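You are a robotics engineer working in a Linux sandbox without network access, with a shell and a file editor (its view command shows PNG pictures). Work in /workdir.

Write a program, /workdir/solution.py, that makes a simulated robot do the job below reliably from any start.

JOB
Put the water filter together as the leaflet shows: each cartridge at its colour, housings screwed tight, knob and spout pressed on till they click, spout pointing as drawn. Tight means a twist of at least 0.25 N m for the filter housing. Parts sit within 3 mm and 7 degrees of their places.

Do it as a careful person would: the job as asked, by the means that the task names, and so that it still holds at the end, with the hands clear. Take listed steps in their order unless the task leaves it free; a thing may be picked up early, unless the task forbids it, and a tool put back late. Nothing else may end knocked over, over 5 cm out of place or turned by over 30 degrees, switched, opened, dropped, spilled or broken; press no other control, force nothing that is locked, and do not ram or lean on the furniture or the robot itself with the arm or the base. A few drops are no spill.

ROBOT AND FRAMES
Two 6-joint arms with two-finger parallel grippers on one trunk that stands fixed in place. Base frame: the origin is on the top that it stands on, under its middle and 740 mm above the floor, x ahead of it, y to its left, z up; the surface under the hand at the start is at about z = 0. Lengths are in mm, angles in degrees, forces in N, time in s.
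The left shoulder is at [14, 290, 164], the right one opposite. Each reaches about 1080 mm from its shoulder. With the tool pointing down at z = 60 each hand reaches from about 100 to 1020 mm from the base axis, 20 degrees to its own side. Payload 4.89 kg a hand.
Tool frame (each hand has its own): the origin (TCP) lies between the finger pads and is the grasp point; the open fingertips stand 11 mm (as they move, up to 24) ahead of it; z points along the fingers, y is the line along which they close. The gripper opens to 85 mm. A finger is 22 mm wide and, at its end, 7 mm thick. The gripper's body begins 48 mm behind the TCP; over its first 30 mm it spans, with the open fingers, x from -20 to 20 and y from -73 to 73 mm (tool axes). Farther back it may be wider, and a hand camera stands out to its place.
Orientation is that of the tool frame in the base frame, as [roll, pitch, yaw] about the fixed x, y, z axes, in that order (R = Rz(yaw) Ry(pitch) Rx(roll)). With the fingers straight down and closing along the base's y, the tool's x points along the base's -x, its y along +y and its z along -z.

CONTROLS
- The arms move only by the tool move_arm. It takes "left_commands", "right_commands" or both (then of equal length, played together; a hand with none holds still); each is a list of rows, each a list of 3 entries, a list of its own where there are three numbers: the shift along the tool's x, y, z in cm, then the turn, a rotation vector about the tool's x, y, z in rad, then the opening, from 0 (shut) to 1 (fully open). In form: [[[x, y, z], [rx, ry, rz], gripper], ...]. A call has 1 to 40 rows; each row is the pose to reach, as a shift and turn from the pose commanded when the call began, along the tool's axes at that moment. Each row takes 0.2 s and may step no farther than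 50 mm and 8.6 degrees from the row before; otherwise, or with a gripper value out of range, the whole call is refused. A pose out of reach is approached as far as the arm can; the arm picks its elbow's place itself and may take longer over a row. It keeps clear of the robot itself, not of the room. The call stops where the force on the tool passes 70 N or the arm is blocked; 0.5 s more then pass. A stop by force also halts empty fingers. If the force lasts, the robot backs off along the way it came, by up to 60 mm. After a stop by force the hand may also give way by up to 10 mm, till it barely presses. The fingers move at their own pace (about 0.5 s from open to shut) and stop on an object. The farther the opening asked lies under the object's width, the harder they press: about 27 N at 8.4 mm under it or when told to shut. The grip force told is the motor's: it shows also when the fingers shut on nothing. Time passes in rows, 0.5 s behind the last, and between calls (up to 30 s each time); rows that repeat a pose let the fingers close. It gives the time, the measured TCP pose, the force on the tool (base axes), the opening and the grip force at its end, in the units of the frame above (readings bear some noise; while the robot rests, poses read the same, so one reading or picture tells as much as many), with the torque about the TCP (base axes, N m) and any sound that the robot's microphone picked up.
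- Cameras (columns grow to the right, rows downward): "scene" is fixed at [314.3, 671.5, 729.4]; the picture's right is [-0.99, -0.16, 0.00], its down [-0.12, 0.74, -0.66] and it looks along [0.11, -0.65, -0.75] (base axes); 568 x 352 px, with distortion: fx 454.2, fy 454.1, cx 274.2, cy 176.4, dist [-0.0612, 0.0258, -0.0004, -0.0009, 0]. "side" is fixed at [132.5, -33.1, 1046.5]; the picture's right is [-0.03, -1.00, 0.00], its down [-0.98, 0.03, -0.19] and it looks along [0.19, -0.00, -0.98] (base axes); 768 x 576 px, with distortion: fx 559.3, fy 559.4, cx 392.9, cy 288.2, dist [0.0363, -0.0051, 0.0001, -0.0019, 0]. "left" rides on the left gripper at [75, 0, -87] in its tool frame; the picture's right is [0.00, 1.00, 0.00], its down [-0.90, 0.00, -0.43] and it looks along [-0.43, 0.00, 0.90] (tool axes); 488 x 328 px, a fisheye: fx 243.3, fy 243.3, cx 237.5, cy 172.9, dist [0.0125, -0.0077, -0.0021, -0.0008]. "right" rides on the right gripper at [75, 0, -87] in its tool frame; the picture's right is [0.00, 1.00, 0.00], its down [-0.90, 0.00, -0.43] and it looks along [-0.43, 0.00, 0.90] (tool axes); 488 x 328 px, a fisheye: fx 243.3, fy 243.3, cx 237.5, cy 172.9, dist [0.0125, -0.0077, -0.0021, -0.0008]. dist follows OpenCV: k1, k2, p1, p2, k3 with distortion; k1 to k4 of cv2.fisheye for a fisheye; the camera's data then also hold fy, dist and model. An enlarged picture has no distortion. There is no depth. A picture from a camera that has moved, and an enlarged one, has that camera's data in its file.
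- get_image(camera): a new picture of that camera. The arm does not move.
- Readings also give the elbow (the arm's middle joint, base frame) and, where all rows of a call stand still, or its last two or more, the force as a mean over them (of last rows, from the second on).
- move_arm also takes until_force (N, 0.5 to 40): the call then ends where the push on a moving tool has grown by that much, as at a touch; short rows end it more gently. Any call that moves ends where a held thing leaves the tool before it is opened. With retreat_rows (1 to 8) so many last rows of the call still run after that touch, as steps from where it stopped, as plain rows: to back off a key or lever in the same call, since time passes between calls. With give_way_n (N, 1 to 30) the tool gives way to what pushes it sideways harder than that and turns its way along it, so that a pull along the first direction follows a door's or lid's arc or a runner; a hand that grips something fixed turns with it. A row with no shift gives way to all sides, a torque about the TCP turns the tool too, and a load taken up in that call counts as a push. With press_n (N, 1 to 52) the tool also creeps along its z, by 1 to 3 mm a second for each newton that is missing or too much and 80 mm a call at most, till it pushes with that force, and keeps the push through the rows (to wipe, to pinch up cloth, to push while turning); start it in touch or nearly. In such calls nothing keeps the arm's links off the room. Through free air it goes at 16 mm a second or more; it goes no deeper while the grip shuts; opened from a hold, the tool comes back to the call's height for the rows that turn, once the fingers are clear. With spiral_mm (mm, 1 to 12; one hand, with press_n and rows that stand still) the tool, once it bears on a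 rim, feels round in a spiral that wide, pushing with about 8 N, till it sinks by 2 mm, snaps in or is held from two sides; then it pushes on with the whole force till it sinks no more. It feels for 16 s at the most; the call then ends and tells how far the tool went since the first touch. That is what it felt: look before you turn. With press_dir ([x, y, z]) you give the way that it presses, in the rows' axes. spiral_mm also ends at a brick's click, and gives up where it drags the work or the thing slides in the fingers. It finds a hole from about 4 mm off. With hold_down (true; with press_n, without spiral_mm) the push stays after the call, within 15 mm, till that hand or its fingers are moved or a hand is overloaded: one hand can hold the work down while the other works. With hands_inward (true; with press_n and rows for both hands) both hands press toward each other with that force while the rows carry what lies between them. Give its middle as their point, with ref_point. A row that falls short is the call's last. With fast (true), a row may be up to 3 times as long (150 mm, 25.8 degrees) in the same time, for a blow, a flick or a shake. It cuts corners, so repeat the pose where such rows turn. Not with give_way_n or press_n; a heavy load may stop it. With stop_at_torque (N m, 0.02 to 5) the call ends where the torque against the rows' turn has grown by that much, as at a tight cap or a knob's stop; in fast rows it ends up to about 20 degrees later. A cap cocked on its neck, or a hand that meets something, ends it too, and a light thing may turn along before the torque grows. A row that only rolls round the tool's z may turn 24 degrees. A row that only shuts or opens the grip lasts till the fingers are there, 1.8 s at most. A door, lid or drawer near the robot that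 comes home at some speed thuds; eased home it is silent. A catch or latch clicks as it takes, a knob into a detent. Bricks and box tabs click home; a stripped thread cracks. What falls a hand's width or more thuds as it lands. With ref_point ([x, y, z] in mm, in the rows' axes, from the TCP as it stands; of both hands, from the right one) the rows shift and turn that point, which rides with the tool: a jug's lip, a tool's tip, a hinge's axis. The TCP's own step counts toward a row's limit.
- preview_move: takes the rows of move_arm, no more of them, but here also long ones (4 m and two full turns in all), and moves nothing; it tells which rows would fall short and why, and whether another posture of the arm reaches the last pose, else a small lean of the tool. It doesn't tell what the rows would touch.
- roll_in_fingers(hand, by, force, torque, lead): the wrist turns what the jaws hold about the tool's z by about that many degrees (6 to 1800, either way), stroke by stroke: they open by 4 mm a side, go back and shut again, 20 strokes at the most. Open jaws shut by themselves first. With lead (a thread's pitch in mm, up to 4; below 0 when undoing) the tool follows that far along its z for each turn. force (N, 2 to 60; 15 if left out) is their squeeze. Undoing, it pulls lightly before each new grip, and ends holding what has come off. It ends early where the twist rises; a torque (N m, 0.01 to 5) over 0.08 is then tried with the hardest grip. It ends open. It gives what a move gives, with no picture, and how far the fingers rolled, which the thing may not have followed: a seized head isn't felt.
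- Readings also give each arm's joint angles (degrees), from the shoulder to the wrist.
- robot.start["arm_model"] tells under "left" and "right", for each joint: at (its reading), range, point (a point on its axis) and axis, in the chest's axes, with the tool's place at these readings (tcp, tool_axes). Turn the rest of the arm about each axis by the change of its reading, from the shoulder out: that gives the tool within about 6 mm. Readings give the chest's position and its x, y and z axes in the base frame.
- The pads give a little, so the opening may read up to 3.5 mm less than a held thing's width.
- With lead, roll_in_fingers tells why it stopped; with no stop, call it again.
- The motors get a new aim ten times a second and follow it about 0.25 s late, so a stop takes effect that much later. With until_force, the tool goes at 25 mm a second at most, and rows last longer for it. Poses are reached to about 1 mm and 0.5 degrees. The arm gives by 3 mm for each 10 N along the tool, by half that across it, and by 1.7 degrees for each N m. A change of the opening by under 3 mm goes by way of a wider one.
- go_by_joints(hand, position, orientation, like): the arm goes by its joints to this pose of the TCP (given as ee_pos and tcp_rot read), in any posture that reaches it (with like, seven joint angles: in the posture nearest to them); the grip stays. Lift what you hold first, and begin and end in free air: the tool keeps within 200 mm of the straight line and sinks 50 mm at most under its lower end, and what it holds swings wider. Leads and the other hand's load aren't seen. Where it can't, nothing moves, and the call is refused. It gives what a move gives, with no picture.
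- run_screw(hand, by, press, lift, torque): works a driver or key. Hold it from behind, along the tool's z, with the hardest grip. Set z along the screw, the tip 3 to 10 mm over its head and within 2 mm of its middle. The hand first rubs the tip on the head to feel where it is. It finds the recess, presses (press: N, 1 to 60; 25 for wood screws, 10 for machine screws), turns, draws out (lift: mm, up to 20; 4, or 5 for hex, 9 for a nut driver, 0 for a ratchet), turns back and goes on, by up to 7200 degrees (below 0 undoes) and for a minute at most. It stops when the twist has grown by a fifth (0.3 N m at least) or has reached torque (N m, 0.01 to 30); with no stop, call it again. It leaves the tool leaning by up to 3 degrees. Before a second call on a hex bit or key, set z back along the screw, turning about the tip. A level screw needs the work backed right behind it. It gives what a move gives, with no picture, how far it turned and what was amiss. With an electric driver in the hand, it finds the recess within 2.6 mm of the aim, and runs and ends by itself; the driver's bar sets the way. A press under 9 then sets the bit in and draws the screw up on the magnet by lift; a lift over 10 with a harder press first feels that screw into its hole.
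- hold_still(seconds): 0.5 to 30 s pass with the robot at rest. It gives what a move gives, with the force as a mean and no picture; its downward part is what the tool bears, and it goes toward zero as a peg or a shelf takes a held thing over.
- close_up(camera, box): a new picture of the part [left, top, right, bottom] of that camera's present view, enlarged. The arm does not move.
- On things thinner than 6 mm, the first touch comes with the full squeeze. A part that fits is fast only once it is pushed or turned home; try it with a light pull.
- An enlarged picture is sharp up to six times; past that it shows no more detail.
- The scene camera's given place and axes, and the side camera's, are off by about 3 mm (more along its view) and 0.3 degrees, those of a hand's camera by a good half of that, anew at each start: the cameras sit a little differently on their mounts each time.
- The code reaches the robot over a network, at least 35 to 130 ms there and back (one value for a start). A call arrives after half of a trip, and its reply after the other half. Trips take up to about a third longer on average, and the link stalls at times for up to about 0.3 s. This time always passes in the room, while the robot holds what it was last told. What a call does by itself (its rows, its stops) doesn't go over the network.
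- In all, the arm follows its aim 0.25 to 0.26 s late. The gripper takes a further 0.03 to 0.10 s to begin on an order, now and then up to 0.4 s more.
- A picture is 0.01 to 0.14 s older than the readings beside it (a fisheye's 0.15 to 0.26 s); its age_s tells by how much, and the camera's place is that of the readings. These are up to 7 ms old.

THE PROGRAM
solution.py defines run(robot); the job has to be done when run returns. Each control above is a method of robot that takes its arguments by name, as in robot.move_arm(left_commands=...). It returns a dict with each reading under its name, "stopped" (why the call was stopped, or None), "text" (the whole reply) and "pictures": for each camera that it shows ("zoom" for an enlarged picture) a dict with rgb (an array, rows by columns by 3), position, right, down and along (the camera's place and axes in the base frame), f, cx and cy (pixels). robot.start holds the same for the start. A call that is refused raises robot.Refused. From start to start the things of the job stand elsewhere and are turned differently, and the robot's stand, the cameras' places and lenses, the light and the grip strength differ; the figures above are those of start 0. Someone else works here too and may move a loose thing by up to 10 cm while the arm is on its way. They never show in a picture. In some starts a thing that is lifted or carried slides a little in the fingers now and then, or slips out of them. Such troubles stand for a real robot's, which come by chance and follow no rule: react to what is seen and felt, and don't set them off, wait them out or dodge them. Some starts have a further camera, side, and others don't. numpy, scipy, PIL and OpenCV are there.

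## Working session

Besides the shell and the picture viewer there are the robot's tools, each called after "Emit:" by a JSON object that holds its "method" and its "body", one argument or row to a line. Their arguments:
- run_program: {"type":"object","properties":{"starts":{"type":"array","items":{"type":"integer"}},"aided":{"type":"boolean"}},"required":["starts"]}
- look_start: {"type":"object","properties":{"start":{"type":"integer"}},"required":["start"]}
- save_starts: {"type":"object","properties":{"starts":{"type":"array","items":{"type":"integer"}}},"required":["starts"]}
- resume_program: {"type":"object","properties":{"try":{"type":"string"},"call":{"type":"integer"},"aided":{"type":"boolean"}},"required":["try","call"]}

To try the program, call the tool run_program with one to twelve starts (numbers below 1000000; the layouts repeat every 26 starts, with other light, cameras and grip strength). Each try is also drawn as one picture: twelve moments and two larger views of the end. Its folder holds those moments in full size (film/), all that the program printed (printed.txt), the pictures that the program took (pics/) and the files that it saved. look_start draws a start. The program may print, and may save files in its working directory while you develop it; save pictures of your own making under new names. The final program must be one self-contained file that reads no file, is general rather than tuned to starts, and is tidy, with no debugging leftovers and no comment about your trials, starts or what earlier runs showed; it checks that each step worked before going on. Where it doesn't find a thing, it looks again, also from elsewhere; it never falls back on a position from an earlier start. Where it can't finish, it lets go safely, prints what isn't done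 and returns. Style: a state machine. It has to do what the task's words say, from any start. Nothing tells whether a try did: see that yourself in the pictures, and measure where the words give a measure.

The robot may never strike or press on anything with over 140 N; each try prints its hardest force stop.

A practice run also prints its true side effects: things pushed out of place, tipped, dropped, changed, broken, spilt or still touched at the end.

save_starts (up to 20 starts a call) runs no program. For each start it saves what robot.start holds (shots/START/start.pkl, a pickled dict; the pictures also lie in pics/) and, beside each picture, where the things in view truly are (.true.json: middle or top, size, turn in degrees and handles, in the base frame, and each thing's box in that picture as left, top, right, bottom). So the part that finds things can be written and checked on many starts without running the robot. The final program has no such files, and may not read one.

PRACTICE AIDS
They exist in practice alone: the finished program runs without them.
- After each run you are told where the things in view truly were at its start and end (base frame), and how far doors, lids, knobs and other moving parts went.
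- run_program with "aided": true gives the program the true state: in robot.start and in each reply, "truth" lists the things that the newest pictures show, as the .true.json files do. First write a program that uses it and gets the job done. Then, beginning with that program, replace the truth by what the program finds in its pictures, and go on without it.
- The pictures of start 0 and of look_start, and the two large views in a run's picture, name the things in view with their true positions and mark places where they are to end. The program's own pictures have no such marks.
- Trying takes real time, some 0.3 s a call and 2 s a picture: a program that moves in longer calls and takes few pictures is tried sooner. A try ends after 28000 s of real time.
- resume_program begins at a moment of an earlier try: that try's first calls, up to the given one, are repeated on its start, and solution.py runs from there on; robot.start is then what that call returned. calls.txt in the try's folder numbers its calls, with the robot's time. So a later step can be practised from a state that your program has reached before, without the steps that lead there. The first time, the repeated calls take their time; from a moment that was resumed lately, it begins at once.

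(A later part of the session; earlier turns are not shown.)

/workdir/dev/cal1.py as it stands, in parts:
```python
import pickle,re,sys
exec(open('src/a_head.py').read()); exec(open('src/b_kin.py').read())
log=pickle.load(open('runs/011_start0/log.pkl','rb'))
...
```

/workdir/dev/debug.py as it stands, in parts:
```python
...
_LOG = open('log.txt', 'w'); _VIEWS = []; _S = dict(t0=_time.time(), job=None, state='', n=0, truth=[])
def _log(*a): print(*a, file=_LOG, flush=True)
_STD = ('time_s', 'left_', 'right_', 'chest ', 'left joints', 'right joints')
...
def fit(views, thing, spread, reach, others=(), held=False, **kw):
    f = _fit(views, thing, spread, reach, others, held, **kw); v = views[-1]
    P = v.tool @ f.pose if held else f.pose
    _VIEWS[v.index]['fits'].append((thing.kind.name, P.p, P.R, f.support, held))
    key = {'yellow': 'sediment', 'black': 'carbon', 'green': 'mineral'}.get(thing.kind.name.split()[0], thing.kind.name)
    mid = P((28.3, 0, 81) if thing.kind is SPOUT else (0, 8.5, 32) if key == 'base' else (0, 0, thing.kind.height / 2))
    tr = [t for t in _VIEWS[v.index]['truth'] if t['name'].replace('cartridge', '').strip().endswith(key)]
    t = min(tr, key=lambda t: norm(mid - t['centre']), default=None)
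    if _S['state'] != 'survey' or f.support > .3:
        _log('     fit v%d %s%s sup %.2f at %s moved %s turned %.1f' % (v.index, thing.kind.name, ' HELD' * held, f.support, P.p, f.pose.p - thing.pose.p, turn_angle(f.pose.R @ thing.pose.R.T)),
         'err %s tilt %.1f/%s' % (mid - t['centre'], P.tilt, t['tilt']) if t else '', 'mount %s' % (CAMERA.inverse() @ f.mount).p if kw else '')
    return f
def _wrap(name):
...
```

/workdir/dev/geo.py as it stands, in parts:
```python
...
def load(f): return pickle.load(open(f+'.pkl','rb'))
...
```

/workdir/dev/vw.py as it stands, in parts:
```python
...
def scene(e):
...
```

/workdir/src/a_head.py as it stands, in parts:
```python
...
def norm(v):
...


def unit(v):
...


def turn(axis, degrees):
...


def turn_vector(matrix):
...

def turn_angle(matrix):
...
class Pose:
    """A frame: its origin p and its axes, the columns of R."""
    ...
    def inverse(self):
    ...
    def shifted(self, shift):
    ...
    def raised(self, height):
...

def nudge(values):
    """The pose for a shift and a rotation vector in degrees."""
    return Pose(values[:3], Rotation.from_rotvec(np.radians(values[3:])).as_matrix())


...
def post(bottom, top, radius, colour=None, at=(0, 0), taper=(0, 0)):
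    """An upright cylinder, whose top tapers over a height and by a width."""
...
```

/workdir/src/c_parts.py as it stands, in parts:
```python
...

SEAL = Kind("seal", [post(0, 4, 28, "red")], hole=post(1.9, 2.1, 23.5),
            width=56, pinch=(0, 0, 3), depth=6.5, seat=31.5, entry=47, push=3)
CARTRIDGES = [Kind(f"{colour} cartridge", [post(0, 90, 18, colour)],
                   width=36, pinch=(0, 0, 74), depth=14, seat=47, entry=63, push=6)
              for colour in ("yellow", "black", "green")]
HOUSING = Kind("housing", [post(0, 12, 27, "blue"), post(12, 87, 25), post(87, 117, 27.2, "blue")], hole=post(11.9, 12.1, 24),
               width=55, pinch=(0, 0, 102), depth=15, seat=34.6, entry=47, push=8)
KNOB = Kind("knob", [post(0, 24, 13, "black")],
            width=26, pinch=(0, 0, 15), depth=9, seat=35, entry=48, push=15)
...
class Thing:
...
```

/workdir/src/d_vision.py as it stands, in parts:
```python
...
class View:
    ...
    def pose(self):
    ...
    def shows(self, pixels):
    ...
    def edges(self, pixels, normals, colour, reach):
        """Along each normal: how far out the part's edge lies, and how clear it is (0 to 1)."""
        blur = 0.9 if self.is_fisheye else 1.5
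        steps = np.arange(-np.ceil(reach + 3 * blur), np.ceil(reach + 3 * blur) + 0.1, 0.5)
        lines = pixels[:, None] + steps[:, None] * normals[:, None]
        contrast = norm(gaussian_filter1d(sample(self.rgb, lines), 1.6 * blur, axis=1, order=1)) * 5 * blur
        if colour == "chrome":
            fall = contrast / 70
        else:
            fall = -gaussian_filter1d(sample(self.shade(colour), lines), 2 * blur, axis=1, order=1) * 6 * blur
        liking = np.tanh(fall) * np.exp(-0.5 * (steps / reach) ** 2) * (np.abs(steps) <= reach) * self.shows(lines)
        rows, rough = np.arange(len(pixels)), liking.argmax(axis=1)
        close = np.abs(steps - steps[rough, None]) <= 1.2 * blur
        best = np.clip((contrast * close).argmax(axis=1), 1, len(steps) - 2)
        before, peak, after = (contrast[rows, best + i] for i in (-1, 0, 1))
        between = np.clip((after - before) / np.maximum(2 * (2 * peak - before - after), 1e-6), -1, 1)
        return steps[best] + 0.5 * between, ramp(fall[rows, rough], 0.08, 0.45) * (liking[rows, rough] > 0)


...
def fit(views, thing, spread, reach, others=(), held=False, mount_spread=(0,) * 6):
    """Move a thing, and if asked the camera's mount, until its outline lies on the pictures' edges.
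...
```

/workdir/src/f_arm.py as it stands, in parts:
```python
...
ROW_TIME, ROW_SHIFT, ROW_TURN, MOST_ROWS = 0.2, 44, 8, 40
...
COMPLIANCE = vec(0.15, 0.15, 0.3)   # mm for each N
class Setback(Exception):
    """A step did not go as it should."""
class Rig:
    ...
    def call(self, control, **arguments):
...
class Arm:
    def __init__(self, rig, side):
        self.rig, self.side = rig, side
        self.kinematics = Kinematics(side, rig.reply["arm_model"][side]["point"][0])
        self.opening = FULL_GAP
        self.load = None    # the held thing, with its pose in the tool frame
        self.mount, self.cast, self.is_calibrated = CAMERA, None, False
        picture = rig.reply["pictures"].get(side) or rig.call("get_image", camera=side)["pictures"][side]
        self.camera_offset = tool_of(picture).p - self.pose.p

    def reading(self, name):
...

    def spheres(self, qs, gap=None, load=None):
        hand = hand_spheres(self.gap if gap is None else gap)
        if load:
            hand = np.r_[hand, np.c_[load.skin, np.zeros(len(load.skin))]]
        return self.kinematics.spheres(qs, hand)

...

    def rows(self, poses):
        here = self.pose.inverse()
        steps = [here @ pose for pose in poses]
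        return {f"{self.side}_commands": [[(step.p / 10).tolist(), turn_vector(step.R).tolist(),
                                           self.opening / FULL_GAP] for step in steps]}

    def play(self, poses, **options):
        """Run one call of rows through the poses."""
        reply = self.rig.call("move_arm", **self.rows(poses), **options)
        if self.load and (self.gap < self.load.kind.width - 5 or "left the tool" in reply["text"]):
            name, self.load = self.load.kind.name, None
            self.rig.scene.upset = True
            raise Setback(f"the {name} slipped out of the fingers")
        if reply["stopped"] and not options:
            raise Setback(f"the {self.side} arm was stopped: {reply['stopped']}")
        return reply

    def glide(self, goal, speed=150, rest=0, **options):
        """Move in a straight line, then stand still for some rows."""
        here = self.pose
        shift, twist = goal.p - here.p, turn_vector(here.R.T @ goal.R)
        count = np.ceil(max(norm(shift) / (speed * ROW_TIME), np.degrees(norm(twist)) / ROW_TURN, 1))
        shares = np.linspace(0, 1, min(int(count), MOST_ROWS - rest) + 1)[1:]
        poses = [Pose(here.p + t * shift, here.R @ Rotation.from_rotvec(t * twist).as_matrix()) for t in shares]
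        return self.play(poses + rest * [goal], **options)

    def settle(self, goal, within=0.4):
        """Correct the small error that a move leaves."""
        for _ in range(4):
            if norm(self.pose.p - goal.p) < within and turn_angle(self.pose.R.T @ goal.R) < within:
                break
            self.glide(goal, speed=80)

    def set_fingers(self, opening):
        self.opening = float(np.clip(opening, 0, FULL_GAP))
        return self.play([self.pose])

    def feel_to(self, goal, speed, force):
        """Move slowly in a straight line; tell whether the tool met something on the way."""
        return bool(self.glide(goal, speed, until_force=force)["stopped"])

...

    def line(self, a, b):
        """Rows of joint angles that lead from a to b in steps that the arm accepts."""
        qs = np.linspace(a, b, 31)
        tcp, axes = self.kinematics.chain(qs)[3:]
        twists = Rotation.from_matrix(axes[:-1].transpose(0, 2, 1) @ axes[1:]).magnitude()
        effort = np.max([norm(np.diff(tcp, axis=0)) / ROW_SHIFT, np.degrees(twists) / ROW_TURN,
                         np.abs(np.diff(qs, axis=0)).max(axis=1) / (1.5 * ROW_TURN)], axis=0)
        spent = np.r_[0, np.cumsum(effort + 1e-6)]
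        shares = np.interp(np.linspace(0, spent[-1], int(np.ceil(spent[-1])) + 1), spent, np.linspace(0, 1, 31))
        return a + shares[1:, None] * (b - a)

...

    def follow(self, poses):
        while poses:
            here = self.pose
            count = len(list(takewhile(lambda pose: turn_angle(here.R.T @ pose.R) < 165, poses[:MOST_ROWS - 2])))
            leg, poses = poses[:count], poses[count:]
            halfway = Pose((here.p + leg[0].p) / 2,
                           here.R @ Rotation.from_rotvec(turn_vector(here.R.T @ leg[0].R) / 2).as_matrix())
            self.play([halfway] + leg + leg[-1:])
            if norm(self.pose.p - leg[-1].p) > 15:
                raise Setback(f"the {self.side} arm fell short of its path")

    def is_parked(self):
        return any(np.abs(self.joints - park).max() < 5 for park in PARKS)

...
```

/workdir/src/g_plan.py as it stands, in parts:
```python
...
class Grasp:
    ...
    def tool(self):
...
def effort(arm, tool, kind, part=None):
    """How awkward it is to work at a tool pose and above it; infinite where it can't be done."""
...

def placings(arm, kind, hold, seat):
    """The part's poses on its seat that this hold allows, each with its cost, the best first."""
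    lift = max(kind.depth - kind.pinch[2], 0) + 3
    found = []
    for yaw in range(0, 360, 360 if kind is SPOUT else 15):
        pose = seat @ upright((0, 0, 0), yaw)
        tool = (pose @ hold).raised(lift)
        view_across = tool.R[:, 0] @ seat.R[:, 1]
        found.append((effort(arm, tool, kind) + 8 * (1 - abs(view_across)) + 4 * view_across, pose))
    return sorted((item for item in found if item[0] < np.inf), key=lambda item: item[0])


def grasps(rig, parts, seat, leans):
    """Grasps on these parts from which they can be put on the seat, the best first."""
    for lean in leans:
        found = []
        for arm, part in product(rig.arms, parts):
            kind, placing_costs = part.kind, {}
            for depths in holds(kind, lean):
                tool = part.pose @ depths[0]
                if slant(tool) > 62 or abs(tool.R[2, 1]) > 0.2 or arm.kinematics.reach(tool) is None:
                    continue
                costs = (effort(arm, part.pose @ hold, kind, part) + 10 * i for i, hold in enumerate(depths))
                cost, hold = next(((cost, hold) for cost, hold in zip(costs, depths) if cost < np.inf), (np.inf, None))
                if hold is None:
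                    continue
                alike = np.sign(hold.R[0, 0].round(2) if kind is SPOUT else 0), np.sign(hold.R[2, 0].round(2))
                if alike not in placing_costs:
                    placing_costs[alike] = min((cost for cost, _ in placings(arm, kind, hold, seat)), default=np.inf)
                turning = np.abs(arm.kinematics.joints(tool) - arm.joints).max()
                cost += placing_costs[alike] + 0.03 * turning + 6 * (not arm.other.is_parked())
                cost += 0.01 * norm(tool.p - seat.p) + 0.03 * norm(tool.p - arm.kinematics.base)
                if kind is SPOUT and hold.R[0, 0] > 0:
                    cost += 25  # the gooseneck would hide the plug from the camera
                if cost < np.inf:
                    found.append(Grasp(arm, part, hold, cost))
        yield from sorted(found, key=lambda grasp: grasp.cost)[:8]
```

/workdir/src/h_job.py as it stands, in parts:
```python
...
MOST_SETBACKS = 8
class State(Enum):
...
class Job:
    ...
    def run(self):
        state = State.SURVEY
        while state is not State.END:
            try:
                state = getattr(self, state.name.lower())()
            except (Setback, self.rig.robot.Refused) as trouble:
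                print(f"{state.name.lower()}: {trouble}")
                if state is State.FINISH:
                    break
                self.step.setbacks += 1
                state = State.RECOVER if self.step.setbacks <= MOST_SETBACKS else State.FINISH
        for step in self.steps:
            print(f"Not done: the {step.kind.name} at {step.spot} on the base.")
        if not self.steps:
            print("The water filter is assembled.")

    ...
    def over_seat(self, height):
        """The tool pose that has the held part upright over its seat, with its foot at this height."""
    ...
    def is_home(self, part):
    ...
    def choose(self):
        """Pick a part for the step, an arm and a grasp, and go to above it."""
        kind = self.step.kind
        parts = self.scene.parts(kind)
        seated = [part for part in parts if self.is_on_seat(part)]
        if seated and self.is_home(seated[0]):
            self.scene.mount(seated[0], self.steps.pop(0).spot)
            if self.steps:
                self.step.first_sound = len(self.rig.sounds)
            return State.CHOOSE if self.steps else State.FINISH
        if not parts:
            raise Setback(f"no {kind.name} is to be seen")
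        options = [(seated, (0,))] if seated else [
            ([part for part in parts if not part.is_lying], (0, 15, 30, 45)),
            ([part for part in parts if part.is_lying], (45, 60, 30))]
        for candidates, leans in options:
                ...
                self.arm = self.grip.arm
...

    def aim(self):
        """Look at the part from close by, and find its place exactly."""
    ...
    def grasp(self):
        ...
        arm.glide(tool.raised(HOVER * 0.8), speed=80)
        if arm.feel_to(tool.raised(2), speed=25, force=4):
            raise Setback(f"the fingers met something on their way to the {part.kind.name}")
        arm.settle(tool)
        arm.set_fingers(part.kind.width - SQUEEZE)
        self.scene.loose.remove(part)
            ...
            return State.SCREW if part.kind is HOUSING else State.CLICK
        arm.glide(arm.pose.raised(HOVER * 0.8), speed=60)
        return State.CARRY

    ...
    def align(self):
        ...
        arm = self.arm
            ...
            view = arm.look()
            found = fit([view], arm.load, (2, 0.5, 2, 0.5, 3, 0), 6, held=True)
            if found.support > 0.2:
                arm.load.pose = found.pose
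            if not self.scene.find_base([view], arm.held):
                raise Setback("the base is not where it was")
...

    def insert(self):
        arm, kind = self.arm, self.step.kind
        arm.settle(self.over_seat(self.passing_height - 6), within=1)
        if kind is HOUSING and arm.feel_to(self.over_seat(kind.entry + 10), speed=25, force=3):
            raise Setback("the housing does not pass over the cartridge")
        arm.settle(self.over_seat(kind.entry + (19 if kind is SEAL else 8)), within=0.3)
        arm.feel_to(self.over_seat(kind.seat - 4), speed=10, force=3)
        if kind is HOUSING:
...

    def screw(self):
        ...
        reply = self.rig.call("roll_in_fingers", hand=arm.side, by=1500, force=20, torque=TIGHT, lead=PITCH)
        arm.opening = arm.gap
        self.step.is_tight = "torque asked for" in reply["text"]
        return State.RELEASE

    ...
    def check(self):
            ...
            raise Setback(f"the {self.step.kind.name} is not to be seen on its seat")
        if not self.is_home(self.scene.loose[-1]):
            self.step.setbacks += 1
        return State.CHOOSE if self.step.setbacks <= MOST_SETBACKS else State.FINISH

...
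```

Emit:
{"method": "run_program", "body": {
  "starts": [1]
}}

```text
start 1: the program ran to its end; ended at 49 s after 55 calls; force stops 0; side effects: none; picture: runs/015_start1/film.png
truly, at the start (base frame, mm): filter seal middle [276.0, 183.0, 20.0], turned 70.0 degrees; sediment cartridge middle [459.0, 297.0, 45.0], turned -116.0 degrees; filter seal middle [250.0, 113.0, 20.0], turned 70.0 degrees; carbon cartridge middle [364.0, 296.0, 45.0], turned -101.0 degrees; filter seal middle [225.0, 42.0, 20.0], turned 70.0 degrees; mineral cartridge middle [426.0, 365.0, 45.0], turned -71.0 degrees; filter housing middle [204.0, -219.0, 59.0], turned 5.0 degrees; filter housing middle [326.0, -338.0, 59.0], turned 22.0 degrees; filter housing middle [290.0, -166.0, 59.0], turned -64.0 degrees; filter spout middle [495.0, -338.0, 101.0], turned -71.0 degrees; filter tap knob middle [166.0, -60.0, 12.0], turned -107.0 degrees; spout holder middle [486.0, -310.0, 23.0], turned -96.0 degrees; water filter leaflet middle [631.0, 15.0, 133.0], turned -83.0 degrees; tall plate hoop middle [506.0, -580.0, 64.0], turned -90.0 degrees; tall plate hoop middle [464.0, -580.0, 64.0], turned -90.0 degrees; tall plate hoop middle [422.0, -580.0, 64.0], turned -90.0 degrees
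truly, at the end (base frame, mm): filter seal middle [276.0, 183.0, 20.0], turned 70.0 degrees; sediment cartridge middle [459.0, 297.0, 45.0], turned -116.0 degrees; filter seal middle [250.0, 113.0, 20.0], turned 70.0 degrees; carbon cartridge middle [364.0, 296.0, 45.0], turned -101.0 degrees; filter seal middle [225.0, 42.0, 20.0], turned 70.0 degrees; mineral cartridge middle [426.0, 365.0, 45.0], turned -71.0 degrees; filter housing middle [204.0, -219.0, 59.0], turned 5.0 degrees; filter housing middle [326.0, -338.0, 59.0], turned 22.0 degrees; filter housing middle [290.0, -166.0, 59.0], turned -64.0 degrees; filter spout middle [495.0, -338.0, 101.0], turned -71.0 degrees; filter tap knob middle [166.0, -60.0, 12.0], turned -107.0 degrees; spout holder middle [486.0, -310.0, 23.0], turned -96.0 degrees; tall plate hoop middle [506.0, -580.0, 64.0], turned -90.0 degrees; tall plate hoop middle [464.0, -580.0, 64.0], turned -90.0 degrees; tall plate hoop middle [422.0, -580.0, 64.0], turned -90.0 degrees; water filter leaflet middle [631.0, 15.0, 133.0], turned -83.0 degrees
```

```bash
cd /workdir && cat runs/015_start1/log.txt
```

```text
down [532.0, -303.2, 102.2] [180.0, -0.1, 180.0] [-2.1, 7.9, 0.0, 119.9, 127.7, 90.0, -2.1] 1.8
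hold [532.1, -303.2, 102.7] [180.0, 0.0, 180.0] [-2.1, 7.8, 0.0, 120.0, 127.8, 90.0, -2.1] 2.6
hold [532.1, -303.2, 102.7] [180.0, 0.0, 180.0] [-2.1, 7.8, 0.0, 120.0, 127.8, 90.0, -2.1] 3.4
x+1 [533.4, -303.5, 102.8] [180.0, 0.0, 180.0] [-2.1, 7.9, 0.0, 119.8, 127.8, 90.0, -2.1] 4.2
x+1 [533.3, -302.5, 102.5] [180.0, 0.0, 180.0] [-2.0, 8.0, 0.0, 119.8, 127.8, 90.0, -2.0] 5.0
x+1 [535.1, -303.1, 102.8] [180.0, 0.0, 180.0] [-2.1, 8.2, 0.0, 119.5, 127.7, 90.0, -2.1] 5.8
x+1 [536.0, -302.5, 102.7] [180.0, 0.0, 180.0] [-2.0, 8.3, 0.0, 119.4, 127.7, 90.0, -2.0] 6.5
x+1 [536.0, -302.6, 102.7] [180.0, 0.0, 180.0] [-2.0, 8.3, 0.0, 119.4, 127.7, 90.0, -2.0] 7.3
x+1 [535.9, -302.7, 101.6] [180.0, 0.0, 180.0] [-2.0, 8.4, 0.0, 119.5, 127.9, 90.0, -2.0] 8.1
x+1 [537.1, -302.9, 102.8] [180.0, 0.0, 180.0] [-2.1, 8.4, 0.0, 119.3, 127.7, 90.0, -2.1] 8.9
x-1 [537.0, -302.9, 102.6] [180.0, 0.0, 180.0] [-2.1, 8.4, 0.0, 119.3, 127.7, 90.0, -2.1] 9.7
x-1 [537.0, -302.9, 102.6] [180.0, 0.0, 180.0] [-2.0, 8.4, 0.0, 119.3, 127.7, 90.0, -2.1] 10.5
x-1 [536.6, -304.0, 102.7] [180.0, 0.0, 180.0] [-2.2, 8.4, 0.0, 119.4, 127.7, 90.0, -2.2] 11.3
x-1 [536.0, -302.8, 102.6] [180.0, 0.0, 180.0] [-2.0, 8.3, 0.0, 119.4, 127.7, 90.0, -2.0] 12.1
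x-1 [536.0, -302.8, 102.6] [180.0, 0.0, 180.0] [-2.0, 8.3, 0.0, 119.4, 127.7, 90.0, -2.0] 12.9
x-1 [535.1, -302.4, 102.5] [180.0, 0.0, 180.0] [-2.0, 8.2, 0.0, 119.5, 127.8, 90.0, -2.0] 13.6
x-1 [533.7, -303.2, 102.5] [180.0, 0.0, 180.0] [-2.1, 8.0, 0.0, 119.8, 127.8, 90.0, -2.1] 14.4
y+1 [533.8, -303.2, 102.5] [180.0, 0.0, 180.0] [-2.1, 8.1, 0.0, 119.7, 127.8, 90.0, -2.1] 15.2
y+1 [534.2, -301.9, 102.7] [180.0, 0.0, 180.0] [-1.9, 8.1, 0.0, 119.7, 127.8, 90.0, -1.9] 16.0
y+1 [534.2, -302.0, 102.7] [180.0, 0.0, 180.0] [-2.0, 8.1, 0.0, 119.7, 127.8, 90.0, -2.0] 16.8
y+1 [534.5, -301.0, 102.4] [180.0, 0.0, 180.0] [-1.8, 8.2, 0.0, 119.6, 127.8, 90.0, -1.8] 17.6
y+1 [534.5, -301.0, 102.4] [180.0, 0.0, 180.0] [-1.8, 8.2, 0.0, 119.6, 127.8, 90.0, -1.8] 18.4
y+1 [533.8, -300.3, 102.4] [180.0, 0.0, 180.0] [-1.7, 8.2, 0.0, 119.6, 127.8, 90.0, -1.7] 19.2
y+1 [534.4, -299.4, 102.4] [180.0, 0.0, 180.0] [-1.6, 8.2, 0.0, 119.5, 127.8, 90.0, -1.6] 20.0
y-1 [533.8, -300.4, 102.3] [180.0, 0.0, 180.0] [-1.8, 8.2, 0.0, 119.7, 127.8, 90.0, -1.8] 20.8
y-1 [533.9, -300.4, 102.3] [180.0, 0.0, 180.0] [-1.7, 8.2, 0.0, 119.6, 127.8, 90.0, -1.7] 21.5
y-1 [534.4, -301.0, 102.3] [180.0, 0.0, 180.0] [-1.8, 8.2, 0.0, 119.6, 127.8, 90.0, -1.8] 22.3
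y-1 [534.4, -301.0, 102.3] [180.0, 0.0, 180.0] [-1.8, 8.2, 0.0, 119.6, 127.8, 90.0, -1.8] 23.1
y-1 [533.8, -302.3, 102.2] [180.0, 0.0, 180.0] [-2.0, 8.1, 0.0, 119.7, 127.8, 90.0, -2.0] 23.9
y-1 [533.9, -302.2, 102.2] [180.0, 0.0, 180.0] [-2.0, 8.1, 0.0, 119.7, 127.8, 90.0, -2.0] 24.7
y-1 [533.9, -302.2, 102.2] [180.0, 0.0, 180.0] [-2.0, 8.1, 0.0, 119.7, 127.8, 90.0, -2.0] 25.5
yaw+1 [533.7, -303.1, 103.4] [180.0, 0.0, 180.0] [-2.1, 8.0, 0.0, 119.7, 127.7, 90.0, -2.1] 26.3
yaw+1 [533.7, -303.0, 103.4] [180.0, 0.0, 180.0] [-2.1, 8.0, 0.0, 119.7, 127.7, 90.0, -2.1] 27.1
yaw+1 [533.7, -302.7, 102.2] [180.0, 0.0, 179.5] [-2.1, 8.1, 0.0, 119.8, 127.8, 90.0, -1.6] 27.9
yaw+1 [533.7, -302.7, 102.2] [180.0, 0.0, 179.5] [-2.1, 8.1, 0.0, 119.8, 127.8, 90.0, -1.6] 28.7
yaw+1 [533.7, -302.7, 102.2] [180.0, 0.0, 179.5] [-2.1, 8.1, 0.0, 119.8, 127.8, 90.0, -1.6] 29.4
yaw+1 [534.7, -303.3, 102.1] [180.0, 0.0, 179.0] [-2.1, 8.2, 0.0, 119.6, 127.8, 90.0, -1.1] 30.2
yaw-1 [534.7, -303.2, 102.1] [180.0, 0.0, 179.0] [-2.1, 8.2, 0.0, 119.7, 127.8, 90.0, -1.1] 31.1
yaw-1 [533.7, -303.0, 102.0] [180.0, 0.0, 179.5] [-2.1, 8.1, 0.0, 119.8, 127.9, 90.0, -1.6] 31.9
yaw-1 [533.7, -303.0, 102.0] [180.0, 0.0, 179.5] [-2.1, 8.1, 0.0, 119.8, 127.8, 90.0, -1.6] 32.7
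yaw-1 [533.7, -303.0, 102.0] [180.0, 0.0, 179.5] [-2.1, 8.1, 0.0, 119.8, 127.8, 90.0, -1.6] 33.5
yaw-1 [534.6, -303.4, 102.1] [180.0, 0.0, 180.0] [-2.1, 8.2, 0.0, 119.6, 127.8, 90.0, -2.1] 34.3
yaw-1 [534.5, -303.3, 102.2] [180.0, 0.0, 180.0] [-2.1, 8.2, 0.0, 119.7, 127.8, 90.0, -2.1] 35.1
dn10 [533.7, -304.2, 90.8] [180.0, 0.0, 180.0] [-2.2, 9.1, 0.0, 120.6, 129.7, 90.0, -2.2] 36.1
hold [533.6, -304.1, 90.9] [180.0, 0.0, 180.0] [-2.2, 9.1, 0.0, 120.6, 129.7, 90.0, -2.2] 37.2
up10 [534.4, -304.1, 100.8] [180.0, 0.0, 180.0] [-2.2, 8.3, 0.0, 119.8, 128.1, 90.0, -2.2] 38.6
hold [534.4, -304.1, 100.7] [180.0, 0.0, 180.0] [-2.2, 8.3, 0.0, 119.8, 128.1, 90.0, -2.2] 39.8
dn10 [535.3, -303.2, 91.3] [180.0, 0.0, 180.0] [-2.1, 9.3, 0.0, 120.3, 129.6, 90.0, -2.1] 40.8
hold [535.4, -303.3, 91.5] [180.0, 0.0, 180.0] [-2.1, 9.3, 0.0, 120.3, 129.6, 90.0, -2.1] 42.0
up10 [534.9, -304.5, 101.4] [180.0, 0.0, 180.0] [-2.2, 8.3, 0.0, 119.7, 127.9, 90.0, -2.2] 43.4
hold [534.9, -304.5, 101.3] [180.0, 0.0, 180.0] [-2.2, 8.3, 0.0, 119.7, 128.0, 90.0, -2.2] 44.6
dn10 [534.3, -304.1, 91.5] [180.0, 0.0, 180.0] [-2.2, 9.2, 0.0, 120.4, 129.6, 90.0, -2.2] 45.6
hold [534.3, -304.0, 91.6] [180.0, 0.0, 180.0] [-2.2, 9.1, 0.0, 120.5, 129.6, 90.0, -2.2] 46.8
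up10 [534.6, -303.9, 102.2] [180.0, 0.0, 180.0] [-2.2, 8.1, 0.0, 119.7, 127.8, 90.0, -2.2] 48.2
hold [534.6, -303.9, 102.1] [180.0, 0.0, 180.0] [-2.2, 8.1, 0.0, 119.7, 127.8, 90.0, -2.2] 49.4
```

```bash
cd /workdir && for s in 1 2 3; do echo == $s; grep -E "HELD|!!!|heard|^GRASP" runs/014_start$s/log.txt | cut -c1-150 | head -36; done
```

```text
== 1
GRASP [0 seal sb0] t=83 real=102 #51
     fit v17 seal HELD sup 0.64 at [407.3 152.3  79.3] moved [-0.4  0.3  0.6] turned 0.5 err [ 1.3  0.3 -1.7] tilt 0.4/3 
     fit v18 seal HELD sup 0.86 at [405.  150.3  78.6] moved [-0.   0.2  0.4] turned 0.9 err [ 1.   0.2 -2.4] tilt 1.3/3 
GRASP [1 seal sb0] t=134 real=164 #79
     fit v21 seal HELD sup 0.94 at [407.4  69.3  80.3] moved [-0.7  0.3  1.5] turned 0.6 err [ 1.4  0.3 -1.7] tilt 0.5/2 
     fit v22 seal HELD sup 0.95 at [403.3  65.1  79. ] moved [-0.2  0.   0.3] turned 0.5 err [ 1.3  0.1 -2. ] tilt 0.3/1 
GRASP [2 seal sb0] t=164 real=196 #104
     fit v25 seal HELD sup 0.94 at [406.1 -19.7  77.6] moved [-1.1  0.5  1.5] turned 1.0 err [ 1.1  0.3 -1.4] tilt 1.2/2 
GRASP [3 yellow cartridge sb0] t=193 real=229 #126
     fit v28 yellow cartridge HELD sup 0.88 at [405.  150.1  78.9] moved [-2.1  0.2  2. ] turned 0.3 err [ 0.8  0.2 -2.1] tilt 0.3/0 
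GRASP [4 black cartridge sb0] t=220 real=258 #150
     fit v31 black cartridge HELD sup 0.84 at [407.7  66.   77.1] moved [-2.1  0.1  2.4] turned 0.1 err [ 0.8  0.2 -1.9] tilt 0.3/0 
     fit v32 black cartridge HELD sup 0.82 at [404.7  67.1  77.8] moved [-0.3 -0.   0.9] turned 0.7 err [ 2.3  0.9 -3.3] tilt 0.7/0 
GRASP [5 green cartridge sb0] t=247 real=287 #174
     fit v35 green cartridge HELD sup 0.89 at [405.4 -15.8  79.6] moved [-1.9  0.3  2.8] turned 0.1 err [ 1.4  0.3 -2.4] tilt 0.1/0 
     fit v36 green cartridge HELD sup 0.94 at [404.6 -19.8  77.3] moved [-0.1 -0.   0.8] turned 0.7 err [ 2.1  0.3 -3.7] tilt 0.6/0 
!!! aim Setback the housing is not where it was seen
GRASP [6 housing sb1] t=360 real=409 #244
     fit v48 housing HELD sup 0.29 at [402.3 149.6 150.8] moved [ 0.3 -0.2  6.8] turned 1.9 err [ 2.4 -0.4 -6.8] tilt 2.0/0 
     fit v49 housing HELD sup 0.30 at [404.9 149.7 153.3] moved [-0.1 -0.   0.4] turned 0.1 err [ 3.  -0.3 -7.2] tilt 0.1/2 
!!! choose Setback no hand can reach the housing
!!! choose Setback no hand can reach the housing
!!! choose Setback no hand can reach the housing
!!! choose Setback no hand can reach the housing
!!! choose Setback no hand can reach the housing
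!!! choose Setback no hand can reach the housing
!!! choose Setback no hand can reach the housing
== 2
GRASP [0 seal sb0] t=57 real=75 #42
     fit v13 seal HELD sup 0.95 at [405.4 251.   79.4] moved [-0.8 -0.1  1.3] turned 1.0 err [ 1.4 -0.  -1.6] tilt 0.8/1 
GRASP [1 seal sb0] t=107 real=136 #70
     fit v16 seal HELD sup 0.92 at [401.3 165.2  74. ] moved [-0.5 -0.2  1.7] turned 0.5 err [ 1.3  0.2 -2. ] tilt 0.8/0 
     fit v17 seal HELD sup 0.95 at [404.4 164.   78.9] moved [-0.1  0.   0.1] turned 0.1 err [ 1.4  0.  -2.1] tilt 0.3/1 
GRASP [2 seal sb0] t=157 real=199 #99
     fit v20 seal HELD sup 0.94 at [405.   77.1  78.6] moved [-0.8 -0.3  1.2] turned 0.5 err [ 1.   0.1 -2.4] tilt 0.7/2 
     fit v21 seal HELD sup 0.95 at [404.7  79.7  78.3] moved [-0.2 -0.1  0.4] turned 0.5 err [ 1.7 -0.3 -2.7] tilt 1.0/2 
GRASP [3 yellow cartridge sb0] t=185 real=228 #122
     fit v24 yellow cartridge HELD sup 0.87 at [404.8 250.6  76.7] moved [-2.3  0.1  2.2] turned 0.2 err [ 1.8 -0.4 -2.3] tilt 0.1/0 
     fit v25 yellow cartridge HELD sup 0.92 at [402.6 248.1  78.4] moved [-0.1  0.   0.5] turned 0.4 err [ 1.8  0.1 -2.6] tilt 0.3/0 
GRASP [4 black cartridge sb0] t=211 real=256 #147
     fit v28 black cartridge HELD sup 0.78 at [408.2 161.6  78.2] moved [-2.5 -0.3  2.1] turned 0.1 err [ 1.3 -0.  -2.8] tilt 0.4/0 
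     fit v29 black cartridge HELD sup 0.76 at [403.7 165.8  77. ] moved [-0.2 -0.   1. ] turned 0.8 err [ 2.2 -0.2 -4. ] tilt 0.6/0 
GRASP [5 green cartridge sb0] t=241 real=289 #173
     fit v32 green cartridge HELD sup 0.94 at [403.8  74.5  75.8] moved [-1.8 -0.3  2.3] turned 0.3 err [ 1.2 -0.4 -3.2] tilt 0.6/0 
     fit v33 green cartridge HELD sup 0.95 at [404.8  79.3  77.2] moved [-0.2 -0.   0.6] turned 0.4 err [ 2.1  0.2 -2.8] tilt 0.3/0 
GRASP [6 housing sb0] t=274 real=322 #201
     fit v36 housing HELD sup 0.29 at [401.3 249.9 145. ] moved [ 0.3 -0.2  6.2] turned 1.7 err [ 3.   0.1 -6.6] tilt 1.7/0 
     fit v37 housing HELD sup 0.26 at [403.8 247.2 152.8] moved [-0.  -0.2  0.4] turned 0.2 err [ 3.2 -0.3 -6.7] tilt 0.6/2 
!!! choose Setback no hand can reach the housing
!!! choose Setback no hand can reach the housing
!!! choose Setback no hand can reach the housing
!!! choose Setback no hand can reach the housing
!!! choose Setback no hand can reach the housing
!!! choose Setback no hand can reach the housing
!!! choose Setback no hand can reach the housing
!!! choose Setback no hand can reach the housing
== 3
GRASP [0 seal sb0] t=58 real=75 #42
     fit v13 seal HELD sup 0.95 at [356.4 198.8  74.7] moved [-0.7 -0.1  1.9] turned 0.9 err [ 1.5 -0.2 -2.3] tilt 1.5/1 
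     fit v14 seal HELD sup 0.95 at [355.4 200.1  78.8] moved [-0.2 -0.   0.3] turned 0.3 err [ 1.4  0.1 -2.2] tilt 0.3/1 
GRASP [1 seal sb0] t=90 real=116 #67
     fit v17 seal HELD sup 0.96 at [355.8 115.1  76.8] moved [-0.1 -0.1  2. ] turned 1.1 err [ 1.8  0.1 -2.2] tilt 1.1/1 
GRASP [2 seal sb0] t=120 real=148 #88
     fit v20 seal HELD sup 0.95 at [356.8  29.3  76.8] moved [-0.7  0.1  1.8] turned 0.5 err [ 1.8  0.3 -2.2] tilt 0.5/2 
GRASP [3 yellow cartridge sb0] t=147 real=175 #108
     fit v23 yellow cartridge HELD sup 0.94 at [356.3 199.8  76.2] moved [-1.2 -0.2  2.3] turned 0.3 err [ 1.8  0.  -2.8] tilt 0.6/1 
GRASP [4 black cartridge sb0] t=175 real=202 #132
     fit v26 black cartridge HELD sup 0.73 at [358.1 114.4  78.4] moved [-1.8  0.   2.4] turned 0.1 err [ 2.1 -0.5 -2.6] tilt 0.2/0 
GRASP [5 green cartridge sb0] t=201 real=229 #154
     fit v29 green cartridge HELD sup 0.86 at [358.3  29.7  77.9] moved [-2.1 -0.2  2.7] turned 0.1 err [ 1.4 -0.1 -3.1] tilt 0.2/0 
GRASP [6 housing sb0] t=234 real=262 #178
     fit v32 housing HELD sup 0.16 at [349.8 199.9 149.6] moved [ 5.6 -0.1  0.8] turned 2.5 err [-1.6  1.1 21.1] tilt 2.5/1 
!!! insert Setback the housing does not pass over the cartridge
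     fit v33 housing HELD sup 0.17 at [351.7 199.7 151.9] moved [5.6 0.  1. ] turned 2.5 err [-1.8 -0.1 20.4] tilt 2.5/0 
!!! insert Setback the housing does not pass over the cartridge
     fit v34 housing HELD sup 0.16 at [351.4 200.4 152.5] moved [5.6 0.3 1.1] turned 2.5 err [-2.2 -0.6 20.9] tilt 2.4/0 
!!! insert Setback the housing does not pass over the cartridge
     fit v37 housing HELD sup 0.17 at [348.8 200.8 152.1] moved [5.2 0.5 1.2] turned 2.4 err [-2.3 -0.3 20.6] tilt 1.9/1 
!!! insert Setback the housing does not pass over the cartridge
     fit v38 housing HELD sup 0.16 at [349.  200.8 152. ] moved [5.8 0.2 0.9] turned 2.6 err [-2.5  0.2 21.5] tilt 2.5/0 
!!! insert Setback the housing does not pass over the cartridge
     fit v39 housing HELD sup 0.16 at [349.  201.3 152.3] moved [5.3 0.3 0.9] turned 2.3 err [-2.7 -0.4 21.8] tilt 2.3/0 
!!! insert Setback the housing does not pass over the cartridge
     fit v42 housing HELD sup 0.17 at [346.9 200.7 153. ] moved [6.2 0.3 0.9] turned 3.1 err [-1.8 -0.2 21.4] tilt 3.2/0 
!!! insert Setback the housing does not pass over the cartridge
     fit v43 housing HELD sup 0.17 at [346.5 201.6 150.9] moved [6.4 0.4 0.8] turned 3.2 err [-2.3 -0.3 21.3] tilt 3.2/0 
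!!! insert Setback the housing does not pass over the cartridge
     fit v44 housing HELD sup 0.15 at [346.3 202.9 151.7] moved [5.8 0.4 1.3] turned 2.9 err [-1.7  0.1 21.2] tilt 3.0/0 
!!! insert Setback the housing does not pass over the cartridge
!!! finish Setback the housing slipped out of the fingers
```

```bash
cd /workdir && python3 - <<'EOF'
import re
def sub(f,a,b,n=1):
    s=open(f).read(); assert s.count(a)>=1,(f,a); open(f,'w').write(s.replace(a,b) if n==0 else s.replace(a,b,n))
c='src/c_parts.py'
sub(c,'[post(0, 4, 28, "red")]','[post(0.6, 4.8, 27.7, "red", taper=(2, 2))]')
sub(c,'[post(0, 90, 18, colour)]','[post(0, 90, 17.55, colour, taper=(0.7, 1))]')
sub(c,'''[post(0, 12, 27, "blue"), post(12, 87, 25), post(87, 117, 27.2, "blue")], hole=post(11.9, 12.1, 24),
               width=55,''','''[post(0, 12, 28.3, "blue"), post(12, 88.5, 25), post(88.5, 117, 27.3, "blue", taper=(8.8, 4.9))],
               hole=post(11.9, 12.1, 24), width=55,''')
sub(c,'[post(0, 24, 13, "black")]','[post(0, 24, 12.65, "black", taper=(4.8, 2.7))]')
f='src/f_arm.py'
sub(f,'''        self.opening = FULL_GAP
''','''        self.aim, self.opening = self.pose, FULL_GAP    # as commanded
''')
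s=open(f).read()
a=s.index('    def rows(self, poses):'); b=s.index('    def line(self, a, b):')
s=s[:a]+'''    def rows(self, poses):
        rows, twist = [], np.zeros(3)
        for step in (self.aim.inverse() @ pose for pose in poses):
            short = turn_vector(step.R)
            twist = min((short + laps * 2 * np.pi * unit(short) for laps in (0, -1, 1)), key=lambda v: norm(v - twist))
            rows.append([(step.p / 10).tolist(), twist.tolist(), self.opening / FULL_GAP])
        return {f"{self.side}_commands": rows}

    def track(self, expected=None):
        """Keep up with the commanded pose, from which rows count and which the readings show only roughly."""
        felt = self.pose.shifted(-self.reading("ft_force") * COMPLIANCE)
        if expected is None or norm(felt.p - expected.p) > 8:
            self.aim = felt
        else:
            self.aim = between(expected, felt, 0.3 / max(norm(felt.p - expected.p) / 1.5, 1))

    def play(self, poses, **options):
        """Run one call of rows through the poses."""
        reply = self.rig.call("move_arm", **self.rows(poses), **options)
        self.track(None if reply["stopped"] or "press_n" in options else poses[-1])
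        if self.load and (self.gap < self.load.kind.width - 5 or "left the tool" in reply["text"]):
            name, self.load = self.load.kind.name, None
            self.rig.scene.upset = True
            raise Setback(f"the {name} slipped out of the fingers")
        if reply["stopped"] and not options:
            raise Setback(f"the {self.side} arm was stopped: {reply['stopped']}")
        return reply

    def glide(self, goal, speed=150, rest=0, **options):
        """Move in a straight line, then stand still for some rows."""
        count = max(norm(goal.p - self.aim.p) / (speed * ROW_TIME), turn_angle(self.aim.R.T @ goal.R) / ROW_TURN, 1)
        shares = np.linspace(0, 1, min(int(np.ceil(count)), MOST_ROWS - rest) + 1)[1:]
        return self.play([between(self.aim, goal, share) for share in shares] + rest * [goal], **options)

    def set_fingers(self, opening):
        self.opening = float(np.clip(opening, 0, FULL_GAP))
        return self.play([self.aim])

    def feel_to(self, goal, speed, force):
        """Move slowly in a straight line; tell whether the tool met something on the way."""
        return bool(self.glide(goal, speed, until_force=force)["stopped"])

    def press(self, force, **options):
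        """Push straight down."""
        self.play(8 * [self.aim], press_n=force, press_dir=(-self.aim.R[2]).tolist(), **options)

    def relax(self):
        """Give way until the tool no longer pushes on anything."""
        if norm(self.reading("ft_force")) > 4:
            self.glide(self.pose)

'''+s[b:]
a=s.index('    def follow(self, poses):'); b=s.index('    def is_parked(self):')
s=s[:a]+'''    def follow(self, poses):
        while poses:
            count = len(list(takewhile(lambda pose: turn_angle(self.aim.R.T @ pose.R) < 165, poses[:MOST_ROWS - 2])))
            leg, poses = poses[:count], poses[count:]
            self.play([between(self.aim, leg[0], 0.5)] + leg + leg[-1:])
            if norm(self.pose.p - leg[-1].p) > 15:
                raise Setback(f"the {self.side} arm fell short of its path")

'''+s[b:]
s=s.replace('''    def spheres(self, qs, gap=None, load=None):''','''    def find_load(self, view):
        """See how the held part sits in the fingers, where it may have slid or swung; tell whether it shows."""
        kind, fits = self.load.kind, []
        for slide, swing in product((0, 7, 14, 21, 28), (0, -7, 7, -16, 16)):
            guess = Pose(-slide * self.pose.R[2], turn(Y, swing)) @ self.load.pose
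            fits.append(fit([view], Thing(kind, guess), (2, 0.5, 3, 0.5, 3, 0), 6, held=True))
            if fits[-1].support > 0.7:
                break
        best = max(fits, key=lambda found: found.support)
        if best.support > 0.3:
            self.load.pose = best.pose
        return best.support > 0.3

    def spheres(self, qs, gap=None, load=None):''')
open(f,'w').write(s)
sub('src/a_head.py','''def nudge(values):''','''def between(a, b, share):
    return Pose(a.p + share * (b.p - a.p), a.R @ Rotation.from_rotvec(share * turn_vector(a.R.T @ b.R)).as_matrix())


def nudge(values):''')
sub('src/d_vision.py','between = np.clip((after','vertex = np.clip((after'); sub('src/d_vision.py','0.5 * between,','0.5 * vertex,')
g='src/g_plan.py'
sub(g,'def placings(arm, kind, hold, seat):','def placings(arm, kind, hold, seat, part=None):')
sub(g,'effort(arm, tool, kind) + 8','effort(arm, tool, kind, part) + 8')
sub(g,'placing_costs[alike] = min((cost for cost, _ in placings(arm, kind, hold, seat)), default=np.inf)','''options = placings(arm, kind, hold, seat, part)
                    placing_costs[alike] = options[0][0] if options else np.inf''')
h='src/h_job.py'
sub(h,'''                self.step.setbacks += 1
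                state = State.RECOVER if self.step.setbacks <= MOST_SETBACKS else State.FINISH
''','''                self.step.setbacks += 1
                state = State.RECOVER
            if state is not State.END and self.steps and self.step.setbacks > MOST_SETBACKS:
                state = State.FINISH
''')
sub(h,'''        if not parts:
            raise''','''        if not parts:
            self.scene.mirages.clear()
            raise''')
sub(h,'''        if arm.feel_to(tool.raised(2), speed=25, force=4):''','''        if arm.feel_to(tool, speed=25, force=4):''')
sub(h,'''        arm.settle(tool)
''','')
sub(h,'''            found = fit([view], arm.load, (2, 0.5, 2, 0.5, 3, 0), 6, held=True)
            if found.support > 0.2:
                arm.load.pose = found.pose
''','''            if not arm.find_load(view):
                raise Setback(f"the {self.step.kind.name} is not to be made out in the fingers")
''')
sub(h,'''        arm.settle(self.over_seat(self.passing_height - 6), within=1)
''','''        arm.glide(self.over_seat(self.passing_height - 6), speed=60)
''')
sub(h,'''        arm.settle(self.over_seat(kind.entry + (19 if kind is SEAL else 8)), within=0.3)
''','''        if kind is SEAL:
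            arm.feel_to(self.over_seat(kind.entry + 6), speed=25, force=3)
''')
sub(h,'''        arm.opening = arm.gap
''','''        arm.opening = arm.gap
        arm.track()
''')
sub(h,'''        if not self.is_home(self.scene.loose[-1]):
            self.step.setbacks += 1
        return State.CHOOSE if self.step.setbacks <= MOST_SETBACKS else State.FINISH''','''        if not self.is_home(self.scene.loose[-1]):
            self.step.setbacks += 1
        return State.CHOOSE''')
s=open(h).read(); s=s.replace('arm.pose.raised(','arm.aim.raised('); open(h,'w').write(s)
# debug: log only the best of a run of fits
d='dev/debug.py'; s=open(d).read()
s=s.replace("def _log(*a): print(*a, file=_LOG, flush=True)","""_PEND = []
def _log(*a):
    if _PEND: print(*max(_PEND, key=lambda p: p[1])[2], '(%d)' % len(_PEND), file=_LOG); _PEND.clear()
    if a: print(*a, file=_LOG, flush=True)""")
s=s.replace("""        _log('     fit v%d""","""        if _PEND and _PEND[0][0] != (thing.kind.name, bool(kw)): _log()
        _PEND.append(((thing.kind.name, bool(kw)), f.support, ('     fit v%d""").replace("if kw else '')\n","if kw else '')))\n")
open(d,'w').write(s)
EOF
dev/build.sh dev/debug.py
```

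```text
1640 solution.py
```

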